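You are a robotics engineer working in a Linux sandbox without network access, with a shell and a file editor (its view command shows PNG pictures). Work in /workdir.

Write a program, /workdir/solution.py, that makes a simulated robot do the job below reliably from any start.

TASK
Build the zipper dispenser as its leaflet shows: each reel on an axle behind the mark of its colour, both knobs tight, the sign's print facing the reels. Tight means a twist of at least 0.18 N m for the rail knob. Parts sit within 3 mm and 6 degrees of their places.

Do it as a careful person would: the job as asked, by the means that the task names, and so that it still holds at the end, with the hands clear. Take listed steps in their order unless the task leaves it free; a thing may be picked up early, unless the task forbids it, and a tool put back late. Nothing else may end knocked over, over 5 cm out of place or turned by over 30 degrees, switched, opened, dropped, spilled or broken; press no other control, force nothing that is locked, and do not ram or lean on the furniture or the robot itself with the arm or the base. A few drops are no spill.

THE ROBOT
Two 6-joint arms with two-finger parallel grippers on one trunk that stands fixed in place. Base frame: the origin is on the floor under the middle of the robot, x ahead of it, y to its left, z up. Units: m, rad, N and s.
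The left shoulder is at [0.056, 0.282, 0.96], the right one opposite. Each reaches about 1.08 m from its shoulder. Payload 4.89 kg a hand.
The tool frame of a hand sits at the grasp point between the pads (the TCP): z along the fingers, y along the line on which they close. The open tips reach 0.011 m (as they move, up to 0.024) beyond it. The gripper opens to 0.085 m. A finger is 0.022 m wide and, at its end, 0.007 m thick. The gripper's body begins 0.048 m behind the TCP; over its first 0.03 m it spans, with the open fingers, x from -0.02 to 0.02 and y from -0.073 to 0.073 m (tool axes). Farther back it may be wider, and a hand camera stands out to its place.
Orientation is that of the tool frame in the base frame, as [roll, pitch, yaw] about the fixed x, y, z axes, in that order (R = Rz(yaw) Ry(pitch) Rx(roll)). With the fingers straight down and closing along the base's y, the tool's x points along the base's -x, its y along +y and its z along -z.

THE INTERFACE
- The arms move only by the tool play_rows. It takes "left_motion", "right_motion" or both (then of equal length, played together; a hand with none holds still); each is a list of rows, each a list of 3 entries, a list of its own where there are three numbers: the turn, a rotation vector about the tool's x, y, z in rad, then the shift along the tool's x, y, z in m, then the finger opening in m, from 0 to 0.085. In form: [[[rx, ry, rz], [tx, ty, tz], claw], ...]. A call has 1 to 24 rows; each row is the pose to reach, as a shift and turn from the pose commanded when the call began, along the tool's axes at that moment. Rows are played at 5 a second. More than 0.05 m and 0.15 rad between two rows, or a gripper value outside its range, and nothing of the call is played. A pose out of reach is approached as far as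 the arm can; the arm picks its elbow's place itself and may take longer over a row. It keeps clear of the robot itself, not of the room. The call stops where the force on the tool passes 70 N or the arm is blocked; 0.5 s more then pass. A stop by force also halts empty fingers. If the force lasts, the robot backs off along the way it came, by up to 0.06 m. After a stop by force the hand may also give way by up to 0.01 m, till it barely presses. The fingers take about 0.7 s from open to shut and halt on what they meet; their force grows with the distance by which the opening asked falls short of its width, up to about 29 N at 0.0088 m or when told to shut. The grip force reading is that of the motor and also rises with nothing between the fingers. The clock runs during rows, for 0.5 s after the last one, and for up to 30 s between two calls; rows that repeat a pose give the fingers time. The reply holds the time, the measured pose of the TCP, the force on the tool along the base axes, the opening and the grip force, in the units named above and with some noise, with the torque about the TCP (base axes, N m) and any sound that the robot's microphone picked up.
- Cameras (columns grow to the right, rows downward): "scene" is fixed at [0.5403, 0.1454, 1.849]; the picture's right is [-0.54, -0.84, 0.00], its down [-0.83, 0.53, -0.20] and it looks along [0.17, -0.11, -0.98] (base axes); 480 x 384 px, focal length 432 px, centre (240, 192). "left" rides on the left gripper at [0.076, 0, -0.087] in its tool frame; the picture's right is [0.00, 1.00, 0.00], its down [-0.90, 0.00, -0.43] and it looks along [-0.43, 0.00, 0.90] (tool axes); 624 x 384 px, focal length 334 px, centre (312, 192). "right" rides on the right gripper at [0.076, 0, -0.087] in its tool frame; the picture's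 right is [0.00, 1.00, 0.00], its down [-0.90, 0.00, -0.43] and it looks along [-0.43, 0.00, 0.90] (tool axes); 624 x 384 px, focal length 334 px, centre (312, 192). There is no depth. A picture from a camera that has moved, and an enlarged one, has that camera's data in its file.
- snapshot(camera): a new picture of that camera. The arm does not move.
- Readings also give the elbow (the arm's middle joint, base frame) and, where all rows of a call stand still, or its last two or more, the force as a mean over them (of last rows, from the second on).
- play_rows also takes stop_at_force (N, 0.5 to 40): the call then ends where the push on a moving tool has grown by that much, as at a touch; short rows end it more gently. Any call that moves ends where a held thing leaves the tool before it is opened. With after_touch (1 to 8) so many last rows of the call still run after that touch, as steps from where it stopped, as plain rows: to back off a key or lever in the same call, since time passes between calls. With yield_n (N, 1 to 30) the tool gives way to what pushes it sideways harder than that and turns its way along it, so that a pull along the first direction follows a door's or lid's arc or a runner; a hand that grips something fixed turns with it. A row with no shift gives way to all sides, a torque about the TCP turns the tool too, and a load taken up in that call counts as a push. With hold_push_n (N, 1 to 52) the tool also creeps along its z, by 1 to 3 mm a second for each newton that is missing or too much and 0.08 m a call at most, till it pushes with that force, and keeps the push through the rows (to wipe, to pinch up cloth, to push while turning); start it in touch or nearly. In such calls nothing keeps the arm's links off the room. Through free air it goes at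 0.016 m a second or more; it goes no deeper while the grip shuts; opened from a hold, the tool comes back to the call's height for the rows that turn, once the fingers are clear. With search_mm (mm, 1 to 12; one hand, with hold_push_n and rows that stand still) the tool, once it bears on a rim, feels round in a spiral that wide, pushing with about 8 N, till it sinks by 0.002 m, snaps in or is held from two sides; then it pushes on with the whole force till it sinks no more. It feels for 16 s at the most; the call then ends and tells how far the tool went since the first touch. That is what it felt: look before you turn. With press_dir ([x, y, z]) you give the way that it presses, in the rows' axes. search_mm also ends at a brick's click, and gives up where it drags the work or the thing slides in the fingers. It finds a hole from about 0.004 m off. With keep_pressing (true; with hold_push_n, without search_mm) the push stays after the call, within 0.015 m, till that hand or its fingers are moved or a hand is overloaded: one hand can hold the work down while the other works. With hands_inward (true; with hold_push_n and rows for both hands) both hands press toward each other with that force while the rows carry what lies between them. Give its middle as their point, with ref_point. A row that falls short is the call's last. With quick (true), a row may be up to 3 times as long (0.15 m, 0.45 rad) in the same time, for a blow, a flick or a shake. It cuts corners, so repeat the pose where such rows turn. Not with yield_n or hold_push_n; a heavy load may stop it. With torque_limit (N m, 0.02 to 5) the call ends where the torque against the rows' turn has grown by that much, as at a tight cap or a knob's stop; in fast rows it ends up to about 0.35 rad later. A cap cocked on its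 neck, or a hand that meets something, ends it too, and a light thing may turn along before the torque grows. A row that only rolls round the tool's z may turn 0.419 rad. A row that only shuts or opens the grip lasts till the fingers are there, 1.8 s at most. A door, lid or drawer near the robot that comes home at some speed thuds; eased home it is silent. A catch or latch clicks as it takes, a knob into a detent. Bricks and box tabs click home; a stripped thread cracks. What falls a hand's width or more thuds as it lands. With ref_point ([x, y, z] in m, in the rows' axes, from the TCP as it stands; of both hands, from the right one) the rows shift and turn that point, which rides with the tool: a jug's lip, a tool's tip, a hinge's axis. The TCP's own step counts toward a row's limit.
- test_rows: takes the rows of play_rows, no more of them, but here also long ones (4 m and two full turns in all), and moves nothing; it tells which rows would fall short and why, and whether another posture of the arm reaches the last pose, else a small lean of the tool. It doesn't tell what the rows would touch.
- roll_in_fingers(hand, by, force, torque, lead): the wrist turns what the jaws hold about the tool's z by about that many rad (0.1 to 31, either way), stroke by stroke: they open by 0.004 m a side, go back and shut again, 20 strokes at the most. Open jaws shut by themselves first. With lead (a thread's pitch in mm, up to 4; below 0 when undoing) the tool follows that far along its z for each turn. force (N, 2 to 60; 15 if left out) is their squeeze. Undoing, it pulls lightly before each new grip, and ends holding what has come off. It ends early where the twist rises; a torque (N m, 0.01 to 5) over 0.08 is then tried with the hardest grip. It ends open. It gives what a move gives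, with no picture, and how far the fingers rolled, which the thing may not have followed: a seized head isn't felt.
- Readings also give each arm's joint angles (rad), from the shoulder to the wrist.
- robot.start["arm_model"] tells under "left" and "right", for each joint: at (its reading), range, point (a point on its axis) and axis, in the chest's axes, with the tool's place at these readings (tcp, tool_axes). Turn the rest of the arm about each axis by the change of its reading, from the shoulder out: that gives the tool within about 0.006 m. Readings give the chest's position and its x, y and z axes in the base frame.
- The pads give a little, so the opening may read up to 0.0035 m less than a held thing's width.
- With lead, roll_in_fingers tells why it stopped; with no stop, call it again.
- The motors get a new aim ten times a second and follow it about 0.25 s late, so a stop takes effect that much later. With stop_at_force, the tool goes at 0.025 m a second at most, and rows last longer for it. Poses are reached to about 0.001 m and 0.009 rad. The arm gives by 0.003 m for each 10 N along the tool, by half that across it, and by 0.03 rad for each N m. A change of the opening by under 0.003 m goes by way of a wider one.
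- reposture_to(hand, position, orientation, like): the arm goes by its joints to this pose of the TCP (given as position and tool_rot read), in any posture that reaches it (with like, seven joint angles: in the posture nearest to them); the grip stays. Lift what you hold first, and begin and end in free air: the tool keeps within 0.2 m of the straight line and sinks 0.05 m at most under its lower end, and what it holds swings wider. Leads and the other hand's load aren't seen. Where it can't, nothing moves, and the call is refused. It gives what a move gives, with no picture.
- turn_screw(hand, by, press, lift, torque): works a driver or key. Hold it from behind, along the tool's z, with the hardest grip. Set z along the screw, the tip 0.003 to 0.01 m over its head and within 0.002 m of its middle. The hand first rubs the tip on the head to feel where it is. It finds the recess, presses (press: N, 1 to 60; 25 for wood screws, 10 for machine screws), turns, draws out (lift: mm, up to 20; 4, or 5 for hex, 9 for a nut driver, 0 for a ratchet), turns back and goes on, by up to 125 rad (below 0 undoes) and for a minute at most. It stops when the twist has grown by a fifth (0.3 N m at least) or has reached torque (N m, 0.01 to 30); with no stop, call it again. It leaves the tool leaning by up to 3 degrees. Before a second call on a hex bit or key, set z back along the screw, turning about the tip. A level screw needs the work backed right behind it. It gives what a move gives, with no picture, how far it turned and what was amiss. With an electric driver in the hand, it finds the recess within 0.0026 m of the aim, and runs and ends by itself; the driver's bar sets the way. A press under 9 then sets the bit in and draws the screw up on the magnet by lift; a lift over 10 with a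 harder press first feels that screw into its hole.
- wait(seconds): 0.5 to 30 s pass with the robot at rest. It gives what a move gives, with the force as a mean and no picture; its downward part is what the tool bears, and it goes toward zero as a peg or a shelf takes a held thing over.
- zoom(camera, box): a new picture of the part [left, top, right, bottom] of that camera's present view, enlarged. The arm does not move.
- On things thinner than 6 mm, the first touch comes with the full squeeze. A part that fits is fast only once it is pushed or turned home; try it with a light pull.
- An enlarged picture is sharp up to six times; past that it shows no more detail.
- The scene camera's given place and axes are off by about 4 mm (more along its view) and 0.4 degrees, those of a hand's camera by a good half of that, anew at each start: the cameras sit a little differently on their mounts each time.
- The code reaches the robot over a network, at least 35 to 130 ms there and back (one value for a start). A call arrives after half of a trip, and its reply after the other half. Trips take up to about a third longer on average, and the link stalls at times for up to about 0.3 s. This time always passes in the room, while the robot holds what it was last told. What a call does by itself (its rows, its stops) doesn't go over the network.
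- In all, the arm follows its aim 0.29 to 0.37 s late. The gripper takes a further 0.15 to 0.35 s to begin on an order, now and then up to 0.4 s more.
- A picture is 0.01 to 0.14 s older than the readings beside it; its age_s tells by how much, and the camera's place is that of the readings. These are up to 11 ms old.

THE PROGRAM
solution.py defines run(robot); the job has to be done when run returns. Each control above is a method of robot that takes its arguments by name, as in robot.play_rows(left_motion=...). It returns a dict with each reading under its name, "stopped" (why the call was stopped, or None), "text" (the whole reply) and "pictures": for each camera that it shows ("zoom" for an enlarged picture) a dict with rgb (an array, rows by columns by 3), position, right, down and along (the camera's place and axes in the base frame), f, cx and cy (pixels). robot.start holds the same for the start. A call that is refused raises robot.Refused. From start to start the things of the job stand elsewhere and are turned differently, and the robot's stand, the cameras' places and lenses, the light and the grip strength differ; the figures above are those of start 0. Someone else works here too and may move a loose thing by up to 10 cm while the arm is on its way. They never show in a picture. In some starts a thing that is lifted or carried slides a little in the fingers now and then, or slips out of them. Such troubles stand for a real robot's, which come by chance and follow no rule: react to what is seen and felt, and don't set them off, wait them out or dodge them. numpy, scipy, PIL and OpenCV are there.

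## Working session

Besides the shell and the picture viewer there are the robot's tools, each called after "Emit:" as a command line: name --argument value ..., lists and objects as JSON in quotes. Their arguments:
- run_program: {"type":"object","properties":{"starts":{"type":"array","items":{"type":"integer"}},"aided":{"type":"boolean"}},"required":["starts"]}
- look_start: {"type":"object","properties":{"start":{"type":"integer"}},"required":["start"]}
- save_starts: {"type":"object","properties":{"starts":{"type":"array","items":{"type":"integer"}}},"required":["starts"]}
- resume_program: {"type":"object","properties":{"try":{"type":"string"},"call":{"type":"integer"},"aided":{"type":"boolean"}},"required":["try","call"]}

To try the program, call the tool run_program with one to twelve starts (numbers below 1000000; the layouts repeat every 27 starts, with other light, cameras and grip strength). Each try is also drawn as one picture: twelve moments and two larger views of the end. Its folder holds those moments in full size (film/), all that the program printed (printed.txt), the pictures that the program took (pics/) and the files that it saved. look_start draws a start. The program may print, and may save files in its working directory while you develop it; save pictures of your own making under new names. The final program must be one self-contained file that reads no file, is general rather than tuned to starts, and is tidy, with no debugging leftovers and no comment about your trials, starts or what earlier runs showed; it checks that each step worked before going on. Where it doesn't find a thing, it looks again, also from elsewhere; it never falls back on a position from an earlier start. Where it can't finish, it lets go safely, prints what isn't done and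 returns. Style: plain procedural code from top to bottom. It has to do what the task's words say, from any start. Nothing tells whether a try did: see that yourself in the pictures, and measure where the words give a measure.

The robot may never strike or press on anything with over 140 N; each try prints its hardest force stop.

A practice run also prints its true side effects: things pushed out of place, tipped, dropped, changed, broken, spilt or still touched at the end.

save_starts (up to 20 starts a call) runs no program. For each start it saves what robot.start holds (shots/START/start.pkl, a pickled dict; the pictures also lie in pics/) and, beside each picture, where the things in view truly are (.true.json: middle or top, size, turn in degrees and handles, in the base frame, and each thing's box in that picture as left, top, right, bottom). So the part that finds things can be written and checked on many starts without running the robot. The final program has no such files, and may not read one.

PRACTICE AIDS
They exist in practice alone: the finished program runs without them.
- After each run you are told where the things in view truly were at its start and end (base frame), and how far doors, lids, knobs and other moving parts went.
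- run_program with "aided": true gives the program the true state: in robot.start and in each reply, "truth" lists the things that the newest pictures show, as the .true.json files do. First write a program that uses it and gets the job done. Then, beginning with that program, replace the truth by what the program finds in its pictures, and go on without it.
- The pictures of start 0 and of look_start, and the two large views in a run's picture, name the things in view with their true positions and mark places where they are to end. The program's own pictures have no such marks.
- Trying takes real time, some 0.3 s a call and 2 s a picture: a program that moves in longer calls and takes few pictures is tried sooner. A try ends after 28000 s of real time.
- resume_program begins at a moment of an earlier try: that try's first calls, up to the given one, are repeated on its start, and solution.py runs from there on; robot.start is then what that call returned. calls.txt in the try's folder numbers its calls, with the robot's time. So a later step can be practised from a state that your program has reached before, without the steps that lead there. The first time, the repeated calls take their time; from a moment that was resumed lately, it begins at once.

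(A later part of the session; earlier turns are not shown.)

```bash
cd /workdir && cat src/p3_motion.py
```

```text
# --------------------------------------------------------------- obstacles

GAPS = np.array([0, 2, 4, 7, 10, 15]) * MM
ARM_RADIUS = 0.07
HAND_BALLS = np.array([(0, 0, -0.15, 0.05), (0, 0, -0.105, 0.06), (0.07, 0, -0.1, 0.035)]
                      + [(0, s * y, z, 0.04) for s in (1, -1) for y, z in ((0.035, -0.06), (0.02, -0.01))])
DOWN = turn(np.pi * EY)
PARKED = {"left": shift((0.4, 0.3, 1.12)) @ DOWN, "right": shift((0.4, -0.42, 1.12)) @ DOWN}


def tops(solids):
    """A height map of solids alone."""
    heights = np.full(MAP_CELLS[:2], -np.inf, np.float32)
    points = cell_points(heights)[..., :2]
    for at, half, is_round in solids:
        i, j = cells_of(skin([(at, half, False)], 1.0))
        window = np.s_[i.min():i.max() + 1, j.min():j.max() + 1]
        top = top_of([(at, half, is_round)], points[window].reshape(-1, 2))
        heights[window] = np.maximum(heights[window], top.reshape(heights[window].shape))
    return heights


def adopt(part):
    """Lets a part's model stand for what the map shows there."""
    covered = np.isfinite(tops(solids_of(part))).astype(np.uint8)
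    STATE["map"]["clutter"][cv2.dilate(covered, disc(8 * MM)) > 0] = np.nan
    STATE["map"]["fringe"] |= cv2.dilate(covered, disc(20 * MM)) > 0
    STATE["parts"].append(part)


def all_solids(without=()):
    return [solid for part in STATE["parts"] if not any(part is w for w in without)
            for solid in solids_of(part)]


def obstacles(without=()):
    """Height maps of all things but these parts, grown by each gap and by the arm's radius."""
    seen = STATE["map"]["clutter"]
    specks = seen - cv2.morphologyEx(np.nan_to_num(seen), cv2.MORPH_OPEN, disc(4 * MM)) > 0.012
    heights = filled(np.where(specks & STATE["map"]["fringe"], np.nan, seen))[0] + STATE["map"]["unseen"]
    heights = np.maximum(heights, tops(all_solids(without))).astype(np.float32)
    return [cv2.dilate(heights, disc(gap)) + 0.75 * gap for gap in (*GAPS, ARM_RADIUS)]


@functools.lru_cache(None)
def hand_points(opening_mm):
    solids = hand_solids(opening_mm * MM)
    points = np.vstack([skin(solids[:12], 0.008), skin(solids[12:], 0.013)])
    return points[gap_to(solids, points) > -2 * MM].astype(np.float32)


def balls(hand, poses):
    """Spheres that cover an arm: middles for each tool pose, and radii."""
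    links = arm_shape(hand, arm_joints(hand, poses)[0])[1]
    radii = np.r_[np.full(links.shape[-2], ARM_RADIUS), HAND_BALLS[:, 3]]
    return np.concatenate([links, place(poses, HAND_BALLS[:, :3])], -2), radii


def arms_apart(hand, poses, beside):
    """The distance between the arms, for each pose of one hand and all these poses of the other."""
    (ours, radii), (theirs, _) = balls(hand, poses), balls(other(hand), np.array(beside))
    apart = np.linalg.norm(ours[..., None, None, :] - theirs, axis=-1) - radii[:, None, None] - radii
    return apart.min((-1, -2, -3))


def clearance(hand, poses, opening, field, beside, load=np.zeros((0, 3)), apart=0.015):
    """The gap that hand and load keep at each tool pose, while the other hand is at the poses beside.

    It is -1 where the arm's links lack room, -2 where hand or load do, and -3 out of reach.
    """
    flat = poses.reshape(-1, 4, 4)
    q, reached = arm_joints(hand, flat)
    gaps = np.where(reached, GAPS[-1], -3.0)
    points = np.vstack([hand_points(round(opening / MM)), load]).astype(np.float32)
    for chunk in np.array_split(np.nonzero(reached)[0], reached.sum() // 300 + 1):
        cloud = place(flat[chunk].astype(np.float32), points)
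        owner, cloud = np.repeat(chunk, len(points)), cloud.reshape(-1, 3)
        for level in range(len(GAPS))[::-1]:
            close = cloud[:, 2] < field[level][cells_of(cloud)]
            owner, cloud = owner[close], cloud[close]
            gaps[owner] = GAPS[level - 1] if level else -2
        links = arm_shape(hand, q[chunk])[1]
        free = np.all(links[..., 2] > field[-1][cells_of(links)], 1) & (arms_apart(hand, flat[chunk], beside) > apart)
        gaps[chunk[~free]] = np.minimum(gaps[chunk[~free]], -1)
    return gaps.reshape(poses.shape[:-2])


# ------------------------------------------------------------------ motion

MOTOR_STEP = np.repeat([0.7 * MM, 0.0053], 3)


class Trouble(Exception):
    """A step went wrong; the bench is looked over before the next try."""


def other(hand):
    return HANDS[1 - HANDS.index(hand)]


def call(name, **arguments):
    reply = getattr(STATE["robot"], name)(**arguments)
    STATE["readings"].update(reply)
    for hand, part in STATE["held"].items():
        part["pose"] = tool(hand) @ part["grip"]
    return reply


def reading(hand, name):
    return np.array(STATE["readings"][f"{hand}_{name}"], float)


def tool(hand):
    return pose(Rotation.from_euler("xyz", reading(hand, "tool_rot")).as_matrix(), reading(hand, "position"))


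def play(hand, poses, **options):
    """Moves a hand through poses; tells why it stopped short, if it did."""
    for first in range(0, len(poses), 22):
        batch = np.array(poses[first:first + 22])
        steps = inv(STATE["aim"][hand]) @ batch
        rows = [[spin.tolist(), step.tolist(), float(STATE["claw"][hand])]
                for spin, step in zip(turn_vector(steps), steps[:, :3, 3])]
        stopped = call("play_rows", **{f"{hand}_motion": rows}, **options)["stopped"]
        # Rows count from the commanded pose, which lies within a motor step of the measured one.
        now = tool(hand)
        aim = batch[distance(batch, now).argmin() if stopped else -1]
        off = np.r_[(aim - now)[:3, 3], turn_vector(aim @ inv(now))]
        STATE["aim"][hand] = nudged(now, 0.85 * np.clip(off, -MOTOR_STEP, MOTOR_STEP), now[:3, 3])
        if stopped:
            return stopped
    return None


def set_claw(hand, opening):
    STATE["claw"][hand] = min(opening, WIDEST)
    play(hand, [STATE["aim"][hand]] * 3)
    return float(reading(hand, "grip_width"))


def eased(length, spin, stride):
    """Shares of a way, from 0 to 1, that start and end gently."""
    count = int(np.ceil(max(length / stride, spin / (3 * stride), 1)))
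    t = np.cumsum([0, 0.35, 0.7] + [1] * (count - 2) + [0.7, 0.35] if count > 1 else [0, 1.0])
    return t[:, None] / t[-1]


def glide(A, B, stride, long_way=False):
    """Poses along the line from A to B; the closing line's slope changes evenly."""
    a, b = (Rotation.from_matrix((T @ DOWN)[:3, :3]).as_euler("ZXY") for T in (A, B))
    change = (b - a + np.pi) % (2 * np.pi) - np.pi
    change[0] -= long_way * np.sign(change[0]) * 2 * np.pi
    spin = np.hypot(np.hypot(change[0], change[2]), change[1]) + 0.5 * min(abs(change[0]), abs(change[2]))
    t = eased(distance(A, B), spin, stride)
    poses = np.tile(np.eye(4), (len(t), 1, 1))
    poses[:, :3, :3] = Rotation.from_euler("ZXY", a + t * change).as_matrix()
    poses[:, :3, 3] = A[:3, 3] + t * (B - A)[:3, 3]
    return poses @ DOWN


def swing(hand, A, B, stride):
    """Poses from A to B as all joints turn evenly."""
    a, b = arm_joints(hand, np.array([A, B]))[0]
    poses = arm_shape(hand, np.linspace(a, b, 21))[0]
    t = eased(20 * distance(poses[1:], poses[:-1]).max(), 20 * angle(poses[1:], poses[:-1]).max(), stride)
    return arm_shape(hand, a + t * (b - a))[0]


def ways_up(T):
    """Directions that lead from a pose into the open: straight up, back along the fingers, aslant."""
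    return np.array([EZ, -T[:3, 2]] + [EZ + lean * spot(turn(heading * EZ), -EX) for lean in (0.3, 1.0)
                                       for heading in np.radians((0, 45, -45, 90, -90, 135, -135, 180))])


def route(hand, start, goal, field, margin):
    """The poses of a path up, across and down that keeps a margin; None if there is none.

    Near its ends the path may be as tight as these are.
    """
    part = STATE["held"].get(hand)
    load = skin(moved(part["grip"], MODELS[part["kind"]]["solids"]), 0.008) if part else np.zeros((0, 3))
    width = part["width"] if part else max(STATE["claw"][hand], float(reading(hand, "grip_width")))
    beside, stride = [tool(other(hand))], 0.035 if part else 0.045
    ways = [glide, functools.partial(glide, long_way=True)] + ([] if part else [functools.partial(swing, hand)])
    gap_at = functools.partial(clearance, hand, opening=width, field=field, beside=beside, load=load,
                               apart=min(0.012, arms_apart(hand, start, beside) - 0.005))

    def is_free(poses, least):
        return (np.abs(np.diff(arm_joints(hand, poses)[0], axis=0)).max() < 0.3
                and all(gap_at(some).min() >= least for some in (poses[1::6], poses[1:])))

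    def legs_from(T):
        least = min(gap_at(T), 4 * MM if margin > 4 * MM else 0)
        for height in (0, 0.015, 0.03, 0.05, 0.08, 0.12, 0.17):
            ends = np.array([shift(height * way) @ T for way in ways_up(T)])
            free = (end for end in ends[gap_at(ends) >= margin] if is_free(glide(T, end, 0.012), least))
            yield from ((height, end) for end in itertools.islice(free, 1))

    pairs = itertools.product(legs_from(start), legs_from(goal))
    for (h1, A), (h2, B) in sorted(pairs, key=lambda pair: pair[0][0] + pair[1][0]):
        for way in ways:
            if is_free(way(A, B, 0.012), margin):
                legs = [glide(start, A, stride)] * (h1 > 0) + [way(A, B, stride)] + [glide(B, goal, stride)] * (h2 > 0)
                return [T for leg in legs for T in [*leg[1:], leg[-1]]]
    return None


def route_with_detours(hand, goal, field, margin):
    poses = route(hand, tool(hand), goal, field, margin)
    for by in ((0.05, 0, 0), (0.2, 0.12, 0), (0.35, 0.12, 0), (0.2, 0, 0.1), (0.2, 0.3, 0.05)):
        if poses is None:
            between = MIRROR[hand] @ shift(by) @ PARKED["right"] @ MIRROR[hand]
            second = route(hand, between, goal, field, margin)
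            first = second and route(hand, tool(hand), between, field, margin)
            poses = first and first + second
    return poses


def travel(hand, goal, field=None):
    """Takes a hand to a pose through free air; False if no path is found."""
    field = field or obstacles([STATE["held"].get(hand)])
    poses = route(hand, tool(hand), goal, field, 10 * MM)
    if poses is None:
        if other(hand) not in STATE["held"] and goal is not PARKED[hand]:
            park(other(hand))
        poses = route_with_detours(hand, goal, field, 10 * MM) or route_with_detours(hand, goal, field, 4 * MM)
    if poses is None:
        return False
    stopped = play(hand, poses)
    if stopped:
        raise Trouble(f"the {hand} arm stopped on its way: {stopped}")
    return True


def is_parked(hand):
    return distance(tool(hand), PARKED[hand]) < 0.01 and angle(tool(hand), PARKED[hand]) < 0.1


def park(hand):
    if not is_parked(hand) and not travel(hand, PARKED[hand]):
        raise Trouble(f"the {hand} arm can't get out of the way")


def go_straight(hand, goal, stride=0.02, **options):
    return play(hand, [*glide(STATE["aim"][hand], goal, stride)[1:], goal], **options)


def settle(hand, goal):
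    """Brings a hand that is near a pose exactly there."""
    stopped = go_straight(hand, goal, 0.01)
    if stopped:
        raise Trouble(f"the {hand} arm stopped: {stopped}")


# ----------------------------------------------------------------- looking

def picture(hand, point=None, width=None):
    """A view by a hand's camera, enlarged to show that width (m) round a point."""
    if point is None:
        shot = call("snapshot", camera=hand)["pictures"][hand]
    else:
        lens = {"pose": tool(hand) @ CAMERA @ STATE["mount"][hand], "K": STATE["lens"][hand]["K"]}
        whole = np.array(STATE["lens"][hand]["rgb"].shape[1::-1], float)
        wanted = width * lens["K"][0, 0] / spot(inv(lens["pose"]), point)[2]
        size = whole * np.clip(wanted / whole[0], 1 / 6, 0.95)
        corner = np.clip(project(lens, point) - size / 2, 0, whole - size)
        shot = call("zoom", camera=hand, box=np.r_[corner, corner + size].tolist())["pictures"]["zoom"]
    opening = float(reading(hand, "grip_width"))
    blockers = moved(tool(hand), finger_solids(opening))
    blockers += moved(tool(other(hand)), hand_solids(float(reading(other(hand), "grip_width"))))
    return make_view(shot, hand, blockers, opening)


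def poses_that_show(eyes, point, dip=0.2):
    """For each camera place, 24 tool poses that show a point above the fingers."""
    rolls = np.array([turn(a * EZ) @ turn(-dip * EX) @ inv(CAMERA) for a in np.arange(24) * np.pi / 12])
    return np.array([frame(point - eye, EX, eye) @ rolls for eye in eyes])


def strain(q):
    """A cost for postures near the arm's limits, in which its readings are less exact."""
    return 2 * np.maximum(0.75 - q[..., 2], 0) + np.maximum(np.abs(q[..., 4] - np.pi / 2) - 0.7, 0)


def go_to_best(hand, poses, costs, beside=None, roll=None):
    """Moves a hand to the cheapest of these poses that is free; False if none is."""
    field = obstacles([STATE["held"].get(hand)])
    beside = beside or [PARKED[other(hand)]]
    q = arm_joints(hand, poses)[0]
    now = arm_joints(hand, tool(hand))[0]
    now[5] = now[5] if roll is None else roll
    costs = (costs + 0.2 * np.abs(q - now).sum(-1) + strain(q)).ravel()
    poses = poses.reshape(-1, 4, 4)
    free = np.nonzero(clearance(hand, poses, STATE["claw"][hand], field, beside) >= GAPS[-1])[0]
    return any(travel(hand, poses[n], field) for n in free[np.argsort(costs[free])][:4])


def look(hand, points, width, without=(), earlier=(), slant=0.6, busy=None):
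    """A view of points from where they show well, apart from earlier views; None if there is none.

    busy holds the poses of the other hand, if that is to stay where it is.
    """
    if not busy and other(hand) not in STATE["held"]:
        park(other(hand))
    middle = points.mean(0)
    tilt, around = (a.ravel() for a in np.meshgrid((0.25, 0.5, 0.75, 1.0, 1.2), np.arange(16) * np.pi / 8))
    ways = np.c_[np.sin(tilt) * np.cos(around), np.sin(tilt) * np.sin(around), np.cos(tilt)]
    eyes = middle + max(0.24, 1.15 * np.ptp(points, axis=0).max()) * ways
    sight = points[:, None] + np.geomspace(0.03, 0.9, 40)[:, None] * (eyes[:, None] - points)[:, :, None]
    hidden = np.any(sight[..., 2] < obstacles([*without, *STATE["held"].values()])[0][cells_of(sight)], -1)
    if busy:
        blockers = moved(busy[0], hand_solids(float(reading(other(hand), "grip_width"))))
        hidden |= np.array([np.isfinite(first_hit(blockers, points, eye)) for eye in eyes])
    costs = 4 * hidden.mean(1) + 1.5 * np.abs(tilt - slant)
    for view in earlier:
        costs += 3 * (ways @ unit(view["pose"][:3, 3] - middle)) ** 2
    if go_to_best(hand, poses_that_show(eyes, middle), costs[:, None], busy):
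        return picture(hand, middle, width)
    return None


def nearer_hand(point):
    return min(HANDS, key=lambda hand: np.linalg.norm(spot(MIRROR[hand], SHOULDER) - point))
```

```bash
cd /workdir && cat src/p4_survey.py
```

```text
# --------------------------------------------------------------- surveying

COUNTS = {"sign": 1, "reel": 4, "rail": 1, "upright": 5, "axle": 4, "knob": 2}


def blank_map(base):
    """Until the bench is mapped, the arms keep high above it and the left one keeps in."""
    STATE["corner"] = base + MAP_CORNER
    heights = np.full(MAP_CELLS[:2], base[2] + 0.145, np.float32)
    x, y, _ = np.moveaxis(cell_points(heights), -1, 0)
    unseen = np.clip(2 * (x - base[0] - 0.2), 0, 0.11) + 2.0 * (y > 0.14 - SHOULDER[1])
    STATE["map"], STATE["parts"] = {"clutter": heights, "unseen": unseen, "fringe": False}, []


def views_from_above():
    """Wide views of the bench from high up, for when the base hasn't been seen."""
    views = [make_view(call("snapshot", camera="scene")["pictures"]["scene"], "scene")]
    for hand in HANDS:
        for y in STATE["chance"].uniform(-0.1, 0.1) + np.array([-0.3, -0.05]):
            eye, middle = spot(MIRROR[hand], (0.55, y, 1.25)), spot(MIRROR[hand], (0.8, y, 0.75))
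            if go_to_best(hand, poses_that_show([eye], middle), 0):
                views.append(picture(hand))
        park(hand)
    return views


def find_base():
    """Locates the base, calibrates the cameras on it from close by, and reads its colour marks."""
    score, T = search_base(views_from_above() if "map" in STATE else list(STATE["lens"].values()))
    middle = T[:3, 3] if score > 0.3 else np.array([0.8, 0, 0.86])
    blank_map(middle)
    if score <= 0.3:
        raise Trouble("the base is not to be seen")
    STATE["base"], views = {"kind": "base", "pose": T}, []
    for hand in HANDS:
        STATE["mount"][hand] = np.eye(4)
        for eye, roll in (((-0.2, -0.05, 0.28), 0), ((-0.05, -0.2, 0.28), -1.5), ((-0.02, -0.05, 0.33), -2.8),
                          ((-0.12, -0.12, 0.3), 1.5), ((0, -0.1, 0.32), 2.8), ((-0.2, 0.08, 0.28), 0.5)):
            eyes = middle + np.outer((1, 1.15), spot(MIRROR[hand], eye))
            if go_to_best(hand, poses_that_show(eyes, middle), np.array([[0], [0.2]]), roll=roll):
                views.append(picture(hand, middle, 0.42))
        park(hand)
    if len(views) < 6 or calibrate(views, np.array([8, 8, 6, 5, 4, 3, 2, 1.5, 1, 1]) * MM) < 0.5:
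        raise Trouble("the base doesn't show clearly")
    field = np.array([(x, y, 0) for x in (-2, 0, 2) for y in (-8, -4, 0, 4, 8)]) * MM
    STATE["hues"] = {mark: hue(colour_at(views, place(on_base(mark), field))) for mark in MARKS}
    STATE["base views"] = views


def sweep(hand, rows):
    """Pictures from a grid over the bench, its rows running out as far as the arm reaches."""
    base, field, views = STATE["base"]["pose"][:3, 3], obstacles(), []
    for n, y in enumerate(rows):
        def poses_at(x):
            return poses_that_show([base + (x, y, 0.35)], base + (0.85 * x, y, 0))

        reached = [x for x in np.arange(-0.225, 0.251, 0.025) if np.any(
            clearance(hand, poses_at(x), 0, field, [PARKED[other(hand)]]) >= GAPS[-1])]
        if reached:
            count = int(np.ceil((reached[-1] - reached[0]) / 0.101)) + 1
            for x in np.linspace(reached[0], reached[-1], count)[::(-1) ** n]:
                # Neighbouring pictures overlap best where the camera keeps one heading.
                if go_to_best(hand, poses_at(x), -4 * poses_at(x)[..., :3, 0] @ (EX + EY)):
                    views.append(picture(hand))
    park(hand)
    return views


def follow_base(views):
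    """Finds the base again, and moves the parts on it along."""
    base, placed = STATE["base"], STATE["placed"].values()
    for moved_far in (False, True):
        guess = dict(base, pose=search_base(views)[1]) if moved_far else base
        on_top = [solid for part in placed for solid in solids_of(dict(part, pose=guess["pose"] @ part["seat"]))]
        near = nearest_views(views, guess["pose"][:3, 3], 8)
        seen = refit(guess, near, on_top, (0.005, 0.005, 0.0005, 0.001, 0.001, 0.03)) if near else None
        if seen and seen["support"] > 0.45:
            base["pose"] = seen["pose"]
            for part in placed:
                part["pose"] = base["pose"] @ part["seat"]
            return
    raise Trouble("the base is not to be seen")


def close_views(part, count, earlier=()):
    """Views of a part from several sides."""
    hand, points = nearer_hand(middle_of(part)), skin(solids_of(part), 0.012)
    points = points[points[:, 2] >= middle_of(part)[2]]
    points = points[::len(points) // 60 + 1]
    width, views = 0.05 + 1.7 * np.ptp(points, axis=0).max(), list(earlier)
    for _ in range(count):
        view = look(hand, points, width, [part], views) or look(other(hand), points, width, [part], views)
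        views += [view] if view else []
    return views


def levelled(part, views, others):
    """The best fit of a knob or rail that rests on a face, since their lean and roll show poorly."""
    along = part["pose"][:3, 1] if part["kind"] == "rail" else EY
    level = frame(np.cross(np.cross(along, EZ), along), np.cross(along, EZ), middle_of(part))
    slack = (0.003,) * 3 + ((0.02, 0.005, 0.02) if part["kind"] == "rail" else (1e-4,) * 3)
    rests = [level @ turn(np.radians(roll) * EY) @ shift(-0.01 * EZ)
             for roll in range(0, 360, 90 if part["kind"] == "rail" else 180)]
    fits = [refit(dict(part, pose=T), views, others, slack, level) for T in rests]
    return max(fits, key=lambda p: p["support"] + 0.03 * p["pose"][2, 2])


def end_for_end(knob):
    return dict(knob, pose=knob["pose"] @ shift(0.02 * EZ) @ turn(np.pi * EX))


def best_fit(part, views, others):
    """A loose part's pose in close views."""
    starts = [part, end_for_end(part)] if part["kind"] == "knob" else [part]
    best = max((refit(start, views, others, (0.004,) * 3 + (0.1,) * 3, good=0.7) for start in starts),
               key=lambda p: p["support"])
    best = improve(best, views, others, 0.7, 40)
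    if part["kind"] in ("knob", "rail"):
        level = levelled(best, views, others)
        return level if level["support"] > best["support"] - 0.1 else best
    return best


def inspect(part):
    """Fits a part to close views; False if it isn't there."""
    views = []
    for count, enough in ((2, 0.6), (1, 0.5)):
        views = close_views(part, count, views)
        best = best_fit(part, views, all_solids([part])) if views else {"support": 0}
        if best["support"] >= enough:
            part.update(best, views=views)
            return True
    STATE["refuted"].append((part["kind"], middle_of(part)))
    return False


def against_base(views):
    return [on_anchor(view, STATE["base"], all_solids([STATE["base"]])) for view in views]


def is_seated(part, views):
    """Whether a part sits in its place on the base, as these views show or else closer ones."""
    for closer in (False, True):
        views = against_base(close_views(part, 3)) if closer else views
        if views:
            seen = refit(part, views, all_solids([part]), (0.003,) * 3 + (0.02,) * 3, part["pose"])
            away, turned = offness(seen, part["pose"])
            if seen["support"] > 0.45 and away < 2.6 * MM and turned < 0.08:
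                return True
    return False


def check_placed(views):
    """Strikes off the parts that no longer sit in their places."""
    for step, part in list(STATE["placed"].items()):
        if not is_seated(part, nearest_views(views, middle_of(part), 8)):
            del STATE["placed"][step]
            STATE["parts"] = [rest for rest in STATE["parts"] if rest is not part]


def find_loose_parts():
    """Looks in the map for the parts that aren't placed, lying in the usual ways or else oddly."""
    STATE["doubtful"] = []
    for odd, (kind, count) in itertools.product((False, True), COUNTS.items()):
        count -= sum(part["kind"] == kind for part in STATE["parts"])
        count -= sum(part["kind"] == "reel" and kind == "axle" for part in STATE["placed"].values())
        found = search_parts(kind, count + 2, STATE["parts"], odd) if count > 0 else []
        for rank, part in enumerate(found):
            refuted = any(k == kind and np.linalg.norm(at - middle_of(part)) < 0.01 for k, at in STATE["refuted"])
            if rank < count and part["support"] > 0.5 and not refuted:
                adopt(part)
            else:
                STATE["doubtful"].append(part)
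    STATE["doubtful"].sort(key=lambda part: -part["support"] - 0.3 * part["likeness"])


def survey():
    """Maps the bench and finds the parts."""
    first = "doubtful" not in STATE
    blank_map(STATE["base"]["pose"][:3, 3])
    for hand in HANDS:
        set_claw(hand, 0)
    rows = np.arange(-0.54, 0.46, 0.09) + STATE["chance"].uniform(-0.02, 0.02)
    views = sweep("right", rows[:7]) + sweep("left", rows[6:])
    if first:
        calibrate(views + STATE["base views"], np.array([1.5, 1, 1, 1]) * MM)
    else:
        follow_base(views)
    STATE["map"] = make_map(views)
    for part in [STATE["base"], *STATE["placed"].values()]:
        adopt(part)
    check_placed(views)
    find_loose_parts()


def loose_parts(kind):
    return [part for part in STATE["parts"] if part["kind"] == kind and "seat" not in part]


def lies_on_base(part):
    return gap_to(solids_of(STATE["base"]), middle_of(part) * (1, 1, 0) + STATE["base"]["pose"][2, 3] * EZ) < 0.01


def confirmed_doubts(kind, wanted=bool):
    """Looks closely at the likeliest doubtful finds of a kind, and gives those that are real."""
    for part in [part for part in STATE["doubtful"] if part["kind"] == kind and wanted(part)][:3]:
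        STATE["doubtful"] = [rest for rest in STATE["doubtful"] if rest is not part]
        if gap_to(all_solids(), middle_of(part)) > 0 and inspect(part):
            adopt(part)
            yield part
```

```bash
cd /workdir && cat src/p5_grasp.py
```

```text
# ---------------------------------------------------------- planning grasps

APPROACH = 0.06
ROOM = 0.013
ALL_ROUND = range(0, 360, 15)
# Ways to grip: closing axis, width, points between the pads, how far the tips
# pass these (all in mm), and the turns of the fingers about the closing axis.
GRIPS = {
    "upright": [(EY, 24, [(0, 0, z) for z in (56, 46, 34, 16)], (3, 8, 14), ALL_ROUND),
                (EX, 50, [(0, 0, z) for z in (56, 46, 34, 16)], (0, 4, 8, 14), ALL_ROUND)],
    "rail": [(EX, 16, [(0, y, 10) for y in (0, 8, -8, 16, -16, 28, -28)], (0, 3, 6), range(-40, 41, 10))],
    "knob": [(EX, 25, [(0, 0, 10)], (0, 3, 6), ALL_ROUND)],
    "axle": [(EX, 12, [(0, 0, 28)], (9,), (90, 80, 70, 60)), (EX, 12, [(0, 0, 28)], (3, 5), (90,))],
    "reel": [(EZ, 26, [(0, 0, 0)], (-23, -27), (0,))],
    "sign": [(EX, 5, [(0, y, 135) for y in range(-60, 61, 20)], (10, 18), range(-90, 91, 10))],
}
CROWDING = [np.inf, 1.5, 0.7, 0.3, 0.1, 0.03, 0]


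@functools.lru_cache(None)
def grasps_for(kind):
    """Tool poses in a part's frame, the widths they grip, and how poor their hold is."""
    solids, found = MODELS[kind]["solids"], []
    for closing, width, points, depths, turns in GRIPS[kind]:
        reach = tip_reach(width * MM)
        pads = np.array([[(x, s * (width / 2 - 2), z) for x in np.linspace(-10, 10, 9) for z in np.arange(-37, 0, 2)]
                         for s in (1, -1)]) * MM + reach * EZ
        palm = skin(hand_solids(width * MM), 0.007)
        palm = palm[(palm[:, 2] < reach - 0.04) & (palm[:, 2] > -0.13)]
        for point, depth, degrees, side in itertools.product(points, depths, turns, (1, -1)):
            z = spot(turn(np.radians(degrees) * closing), -EX if closing[2] else -EZ)
            G = frame(z, np.cross(side * closing, z), np.array(point) * MM + (depth * MM - reach) * z)
            touching = place(G, pads)[gap_to(solids, place(G, pads)) < 0]
            if len(touching) > 3 and gap_to(solids, place(G, palm)).min() > 4 * MM:
                lever = touching.mean(0) - solids[0][0][:3, 3]
                found.append((G, width * MM, len(touching), np.linalg.norm(lever * (10, 30 if kind == "rail" else 10, 2))))
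    poses, widths, touch, lever = map(np.array, zip(*found))
    return poses, widths, 0.4 * np.log(touch.max() / touch) + lever


def same_poses(kind, T):
    spins = [turn(a * EZ) for a in np.radians(ALL_ROUND)] if MODELS[kind]["round"] else [np.eye(4)]
    return np.array([T @ same @ spin for same in MODELS[kind]["same"] for spin in spins])


@functools.lru_cache(None)
def skews_for(kind):
    """Small turns of the hand off square, for tight spots, and their costs for each grasp."""
    angles = np.radians(list(itertools.product((0, 7, -7, 14, -14), (0, 5, -5), (0, 8, -8, 16, -16))))
    skews = np.array([nudged(np.eye(4), np.r_[0, 0, 0, a], 0.015 * EZ) for a in angles])
    costs = []
    for G, width, _ in zip(*grasps_for(kind)):
        fingers = hand_points(round((width + ROOM) / MM))
        gaps = gap_to(MODELS[kind]["solids"], place(G @ skews, fingers[fingers[:, 2] > -0.05]))
        costs.append(np.where(gaps.min(1) > 2.5 * MM, np.linalg.norm(angles * (7, 0, 5), axis=1), np.inf))
    return skews, np.transpose(costs)


def tool_costs(hand, tools, widths, ways, field, wanted=True, most_lean=1.15):
    """The cost of gripping or letting go at tool poses; infinite where there is no room.

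    ways holds the straight ways by which the part comes or goes.
    """
    q, reached = arm_joints(hand, tools)
    lean = np.arccos(np.clip(-tools[..., 2, 2], -1, 1))
    reached &= (lean < most_lean) & wanted & (np.abs(q[..., 5]) < JOINT_RANGE[5, 1] - 0.15)
    gaps, back = np.where(reached, GAPS[-1], -1.0), -APPROACH * tools[..., :3, 2]
    for by, extra in ((0 * back, ROOM), (0 * back, 0), (ways, 0), (back, ROOM), (back / 2, ROOM), (ways / 2, 0)):
        for width in np.unique(widths):
            live = (gaps >= 0) & (widths == width)
            poses = tools[live]
            poses[:, :3, 3] += np.broadcast_to(by, back.shape)[live]
            gaps[live] = np.minimum(gaps[live], clearance(
                hand, poses, min(width + extra, WIDEST), field, [PARKED[other(hand)]]))
    crowding = np.take(CROWDING, np.searchsorted(GAPS, gaps, "right"))
    tried = sum((distance(tools, T) < 0.02) & (angle(tools, T) < 0.35) for T in STATE["tried grasps"])
    return 0.7 * lean ** 2 + 0.03 * np.abs(q[..., 5]) + strain(q) + crowding + tried


def end_costs(kind, poses, ways, field, wanted=True, most_lean=1.15, askew=False):
    """For each hand and grasp: the least cost over these poses of a part, and the pose that has it."""
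    grasps, widths, _ = grasps_for(kind)
    skews, extra = skews_for(kind) if askew else (np.eye(4)[None], 0.0)
    tools = poses[:, None, None] @ grasps @ skews[:, None]
    results = []
    for hand in HANDS:
        costs = extra + tool_costs(hand, tools, widths, np.reshape(ways, (-1, 1, 1, 3)), field,
                                   wanted & np.isfinite(extra), most_lean)
        costs, each = costs.reshape(-1, len(grasps)), np.arange(len(grasps))
        results.append((costs.min(0), tools.reshape(-1, len(grasps), 4, 4)[costs.argmin(0), each] @ inv(grasps)))
    return tuple(map(np.array, zip(*results)))


def way_out(part):
    """The straight way by which a part is lifted from where it lies."""
    up = part["pose"][:3, 2] if part["kind"] == "sign" and part["pose"][2, 2] > 0.95 else EZ
    return up * {"reel": 0.035, "sign": 0.03}.get(part["kind"], 0.025)


def pick_costs(part, field, **options):
    return end_costs(part["kind"], same_poses(part["kind"], part["pose"]), way_out(part), field, **options)


def best_plan(kind, picking, placing):
    """The hand and grasp that serve best at both ends of a move."""
    grasps, widths, own = grasps_for(kind)
    costs = picking[0] + placing[0] + own
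    at = np.unravel_index(costs.argmin(), costs.shape)
    return {"cost": costs[at], "hand": HANDS[at[0]], "grip": inv(grasps[at[1]]), "width": widths[at[1]],
            "from": picking[1][at], "to": placing[1][at]}


def free_spots(field, least_room):
    """Level places on the bench with room round them."""
    chart = STATE["map"]
    ground = np.maximum(chart["heights"], field[0])
    rough = (cv2.dilate(ground, disc(0.006)) - cv2.erode(ground, disc(0.006)) > 4 * MM)
    rough |= (ground > chart["tray"] + 3 * MM) | ~ndimage.binary_closing(chart["known"], disc(0.006))
    room = ndimage.distance_transform_edt(~rough) * CELL
    points = cell_points(cv2.blur(chart["heights"], (9, 9)))
    worth = np.minimum(room, 0.07) - 0.1 * np.linalg.norm(points - STATE["base"]["pose"][:3, 3] + 0.08 * EX, axis=-1)
    worth[room < least_room] = -np.inf
    spots = []
    while len(spots) < 4 and np.isfinite(worth.max()):
        spots.append(points[np.unravel_index(worth.argmax(), worth.shape)])
        worth[np.linalg.norm(points - spots[-1], axis=-1) < 0.1] = -np.inf
    return spots


def resting_poses(kind, field):
    """Poses in which a part can be left on the bench, each with a cost."""
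    standing, flat, on_side = np.eye(4), turn(np.pi / 2 * EX), turn(np.pi / 2 * EY)
    rests = {"upright": (standing, flat, on_side), "axle": (flat,), "knob": (standing, flat)}.get(kind, ())
    found = []
    for cost, rest in enumerate(rests):
        corners = skin(moved(rest, MODELS[kind]["solids"]), 0.004)
        rest = shift(-np.r_[corners[:, :2].mean(0), corners[:, 2].min()]) @ rest
        for at in free_spots(field, np.ptp(corners[:, :2], axis=0).max() / 2 + 4 * MM):
            found += [(shift(at) @ turn(np.radians(yaw) * EZ) @ rest, 0.3 * cost) for yaw in range(0, 360, 30)]
    return found


def plan_by_way_of_rest(kind, picking, placing, field):
    """A move to a free spot from which the part can be gripped better."""
    own, wanted = grasps_for(kind)[2], False
    for costs in (picking[0].min(0) + own, placing[0].min(0) + own):
        wanted |= np.isfinite(costs) & (costs <= np.sort(costs)[:50][-1])
    best = {"cost": np.inf}
    for T, cost in resting_poses(kind, field):
        resting = pick_costs({"kind": kind, "pose": T}, field, wanted=wanted)
        plan = best_plan(kind, picking, resting)
        plan["cost"] += min(best_plan(kind, resting, placing)["cost"], 6 + 5 * cost) + cost + 1.5
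        best = min(best, plan, key=lambda p: p["cost"])
    return dict(best, rest=True)


def plan_move(part, goals, ways, most_lean):
    """How a part is best gripped, and whether it goes to a goal at once or is first set down."""
    kind, field, plans = part["kind"], obstacles([part]), []
    placing = end_costs(kind, goals, ways, field, most_lean=most_lean)
    for askew in (False,) if MODELS[kind]["round"] else (False, True):
        if all(plan["cost"] > 4.5 for plan in plans):
            picking = pick_costs(part, field, most_lean=max(most_lean, 1.15), askew=askew)
            plans.append(best_plan(kind, picking, placing))
            if plans[-1]["cost"] > 3.5 and np.isfinite(picking[0]).any():
                plans.append(plan_by_way_of_rest(kind, picking, placing, field))
    return min(plans, key=lambda plan: plan["cost"])


# ---------------------------------------------------------- handling parts

def let_go(hand):
    """Opens the fingers and backs the hand off along them."""
    part = STATE["held"].pop(hand, None)
    set_claw(hand, (part["width"] if part else float(reading(hand, "grip_width"))) + ROOM)
    backs = [tool(hand) @ shift(-back * APPROACH * EZ) for back in (1, 0.7, 0.4, 0.1)]
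    go_straight(hand, next((T for T in backs if arm_joints(hand, T)[1]), backs[-1]), 0.012)


def excess_width(hand):
    return float(reading(hand, "grip_width")) - STATE["held"][hand]["width"]


def play_in_fingers(hand):
    """How far a held part may have shifted and turned; more where it sits askew between the pads."""
    askew = np.clip(excess_width(hand) / 0.004 - 0.25, 0, 1)
    return np.array([0.004, 0.0005, 0.004, 0.01, 0.1, 0.01]) + askew * np.array([0, 0.002, 0, 0.08, 0, 0.08])


def check_hold(hand):
    if not -4.2 * MM < excess_width(hand) < 9 * MM:
        raise Trouble(f"the {STATE['held'][hand]['kind']} isn't in the fingers")


def own_view(hand):
    """A view of the held part by the hand that holds it."""
    part = STATE["held"][hand]
    point = spot(tool(hand), 0.035 * EZ) if part["kind"] in ("rail", "sign") else middle_of(part)
    return picture(hand, point, {"knob": 0.14, "axle": 0.14, "rail": 0.3, "sign": 0.3}.get(part["kind"], 0.2))


def find_in_fingers(hand, views, others, at):
    """The held part as these views show it, its hand being at that pose; it may have slipped far."""
    part, slack = STATE["held"][hand], play_in_fingers(hand)
    best = refit(dict(part, pose=at @ part["grip"]), views, others, slack, at, 0.68)
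    if best["support"] < 0.68:
        grip = part["grip"] if excess_width(hand) > 2 * MM else part["square grip"]
        poses = [at @ nudged(grip, np.r_[0, 0, 0, a * EY], 0.01 * EZ) for a in np.radians(np.arange(-96, 97, 4))]
        shifts = np.array([(x, 0, z) for x in range(-26, 27, 2) for z in range(-26, 31, 2)]) * MM @ at[:3, :3].T
        pads = place(at, np.array([(x, 0, z) for x in (-10, 0, 10) for z in range(-12, 25, 4)]) * MM)
        for T in scan(best, views, others, poses, shifts)[:12]:
            tried = fit(dict(part, pose=T), views, 3 * MM, others, slack, at)
            if tried["support"] > best["support"] + 0.08 and gap_to(solids_of(tried), pads).min() < 5 * MM:
                best = tried
    return best


def check_grip(hand):
    """Makes sure that the part is still held and finds how it sits, if need be with the other camera."""
    check_hold(hand)
    part, views = STATE["held"][hand], [own_view(hand)]
    seen = find_in_fingers(hand, views, (), tool(hand))
    if seen["support"] < 0.5:
        points = skin(solids_of(part), 0.02)
        for _ in range(2):
            view = look(other(hand), points, 0.1 + 1.5 * np.ptp(points, axis=0).max(), (), views, 0.9, [tool(hand)])
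            views += [view] if view else []
        seen = find_in_fingers(hand, views, all_solids([part]), tool(hand))
    if seen["support"] < 0.42:
        raise Trouble(f"it doesn't show how the {part['kind']} sits in the fingers")
    part["pose"], part["grip"] = seen["pose"], inv(tool(hand)) @ seen["pose"]


def take_hold(part, plan):
    """Closes a hand on a part, after a last look at where that lies."""
    hand, grasp = plan["hand"], plan["from"] @ inv(plan["grip"])
    STATE["tried grasps"].append(grasp)
    park(other(hand))
    set_claw(hand, plan["width"] + ROOM)
    if not travel(hand, grasp @ shift(-APPROACH * EZ)):
        raise Trouble(f"there is no way to the {part['kind']}")
    view = picture(hand, spot(grasp, 0.015 * EZ), 0.4 if part["kind"] in ("rail", "sign") else 0.16)
    seen = refit(part, [dict(view, slack=0.1 * MM)], all_solids([part]), (0.001,) * 3 + (0.01,) * 3)
    if seen["shown"] > 30 and seen["support"] < 0.35:
        raise Trouble(f"the {part['kind']} has been moved")
    change = seen["pose"] @ inv(part["pose"]) if seen["shown"] > 30 else np.eye(4)
    grasp, lying = change @ grasp, change @ part["pose"]
    settle(hand, grasp @ shift(-APPROACH * EZ))
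    go_straight(hand, grasp, 0.005, stop_at_force=5)
    if distance(tool(hand), grasp) > 4 * MM:
        go_straight(hand, grasp @ shift(-APPROACH * EZ))
        raise Trouble(f"the fingers met something at the {part['kind']}")
    excess = set_claw(hand, 0) - plan["width"]
    # Fingers that come askew either turn the part square or hold it as it lies.
    part.update(pose=lying if excess > 2 * MM else change @ plan["from"], home=lying, width=plan["width"])
    part["grip"], part["square grip"] = inv(tool(hand)) @ part["pose"], plan["grip"]
    STATE["held"][hand] = part
    if not -4.2 * MM < excess < 9 * MM:
        let_go(hand)
        raise Trouble(f"the fingers missed the {part['kind']}")


def pick_up(part, plan):
    hand, way = plan["hand"], way_out(part)
    take_hold(part, plan)
    if go_straight(hand, shift(way) @ STATE["aim"][hand], 0.005, stop_at_force=20):
        slide(hand, part["home"], 0.004, stop_at_force=4)
        let_go(hand)
        raise Trouble(f"the {part['kind']} didn't come up")
    check_grip(hand)


def tool_for(hand, T):
    """The pose of the hand that puts its part at T."""
    return T @ inv(STATE["held"][hand]["grip"])


def slide(hand, T, stride, **options):
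    """Shifts the held part to the place of T without turning the hand."""
    lever = (STATE["held"][hand]["pose"] - tool(hand))[:3, 3]
    return go_straight(hand, pose(STATE["aim"][hand][:3, :3], T[:3, 3] - lever), stride, **options)


def carry(hand, goal, way):
    """Brings the held part to where its straight way to the goal begins; tells what stopped it there, if anything."""
    part, short_of = STATE["held"][hand], shift(way + 0.015 * unit(way)) @ goal
    for _ in range(3):
        if not travel(hand, tool_for(hand, short_of)):
            raise Trouble(f"there is no way for the {part['kind']}")
        check_grip(hand)
        if distance(tool(hand), tool_for(hand, short_of)) < 8 * MM and angle(part["pose"], goal) < 0.12:
            settle(hand, tool_for(hand, short_of))
            return slide(hand, shift(way) @ goal, 0.004, stop_at_force=4)
    raise Trouble(f"the {part['kind']} keeps slipping in the fingers")


def line_up(hand, goal, way, anchor, sights):
    """Sets the held part exactly before its goal, as both cameras see it against the anchor.

    sights are sets of points that the other hand is to look at.  Gives the
    goal as the hand's own readings will have it.
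    """
    part = STATE["held"][hand]
    others = all_solids([part, anchor])
    views = [own_view(hand)]
    for points in sights:
        view = look(other(hand), points, 0.17, (), views, 0.9, [tool(hand), tool_for(hand, goal)])
        views += [view] if view else []
    views = [on_anchor(view, anchor, others + solids_of(part)) for view in views]
    if max(view["support"] for view in views) < 0.45:
        raise Trouble(f"the {anchor['kind']} isn't where it was")
    at = views[0]["correction"] @ tool(hand)
    seen = find_in_fingers(hand, views, others + solids_of(anchor), at)
    if seen["support"] > 0.42:
        part["grip"] = inv(at) @ seen["pose"]
    aim = inv(views[0]["correction"]) @ goal
    if angle(tool(hand), tool_for(hand, aim)) > 0.15:
        carry(hand, goal, way)
    if angle(part["grip"], part["square grip"]) > 0.1 or distance(part["grip"], part["square grip"]) > 6 * MM:
        if clearance(hand, tool_for(hand, goal), part["width"], obstacles([part]), [tool(other(hand))]) < -1:
            raise Trouble(f"the {part['kind']} has slipped too far in the fingers")
    settle(hand, tool_for(hand, shift(way) @ aim))
    slide(hand, shift(way) @ aim, 0.01)
    check_hold(hand)
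    return aim


def push(hand, goal, way, force, stride=1.5 * MM, beyond=3 * MM):
    """Moves the held part toward its goal till it meets a force; gives the distance left."""
    slide(hand, shift(-beyond * unit(way)) @ goal, stride, stop_at_force=force)
    check_hold(hand)
    return (STATE["held"][hand]["pose"] - goal)[:3, 3] @ unit(way)


def wiggle(hand, way):
    """Rubs the held part round under a light push, so that it drops into the hole on whose rim it stands."""
    t = np.linspace(0, 1, 22)
    radius = np.interp(t, (0, 0.3, 0.85, 1), (0, 2, 3.5, 0))
    steps = np.c_[radius * np.cos(16 * t), radius * np.sin(16 * t), np.full(len(t), -2.5)] * MM
    play(hand, [shift(step) @ STATE["aim"][hand] for step in place(frame(way, EX), steps)], stop_at_force=12)


def set_down(hand, goal, way=0.008 * EZ):
    """Lowers the held part till it rests, and lets go."""
    if not carry(hand, goal, way) and push(hand, goal, way, 2.5, 1 * MM, 0.02) > 0.012:
        wiggle(hand, way)
        push(hand, goal, way, 2.5, 1 * MM, 0.02)
    let_go(hand)


def put_aside(hand):
    """Leaves the held part on a free spot or where it came from."""
    part = STATE["held"][hand]
    field, way = obstacles([part]), way_out(dict(part, pose=part["home"]))
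    choices = resting_poses(part["kind"], field)
    choices += [(T, 2 * (part["kind"] == "upright") - 1) for T in same_poses(part["kind"], part["home"])]
    goals, costs = map(np.array, zip(*choices))
    costs = costs + tool_costs(hand, tool_for(hand, goals), part["width"], way, field, most_lean=1.6)
    if np.isinf(costs.min()):
        raise Trouble(f"there is no place for the {part['kind']}")
    set_down(hand, goals[costs.argmin()], way)


def clear_hands():
    """Sets down what a hand still holds, and parks both arms."""
    for hand in list(STATE["held"]):
        try:
            check_hold(hand)
            put_aside(hand)
        except Trouble:
            if reading(hand, "grip_width") > 1.5 * MM:
                drop = spot(tool(hand), 0.025 * EZ)[2] - STATE["map"]["bench"]
                go_straight(hand, shift(-drop * EZ) @ STATE["aim"][hand], 0.004, stop_at_force=3)
            let_go(hand)
    for hand in sorted(HANDS, key=lambda hand: -tool(hand)[2, 3]):
        park(hand)


def candidates(kind, goals, ways):
    """The loose parts of a kind, each seen from close by: any on the base, then the easiest, then the doubtful."""
    def effort(part):
        field = obstacles([part])
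        plan = best_plan(kind, pick_costs(part, field), end_costs(kind, goals, ways, field))
        return not lies_on_base(part), plan["cost"]

    loose = loose_parts(kind)
    loose += confirmed_doubts(kind, lambda part: lies_on_base(part) and part["support"] > 0.35)
    for part in sorted(loose, key=effort) if len(loose) > 1 else loose:
        if not inspect(part):
            raise Trouble(f"the {kind} isn't where it was")
        yield part
    yield from confirmed_doubts(kind)


def fetch(parts, goals, ways, most_lean=1.15):
    """Picks up one of these parts so that it can go to one of the goals; gives the hand and that goal."""
    for part in parts:
        for _ in range(4):
            plan = plan_move(part, goals, ways, most_lean)
            if np.isinf(plan["cost"]):
                break
            pick_up(part, plan)
            if not plan.get("rest"):
                return plan["hand"], plan["to"]
            set_down(plan["hand"], plan["to"])
            if not inspect(part):
                raise Trouble(f"the {part['kind']} didn't stay where it was laid")
    raise Trouble("no such part is to be seen where it can be gripped")
```

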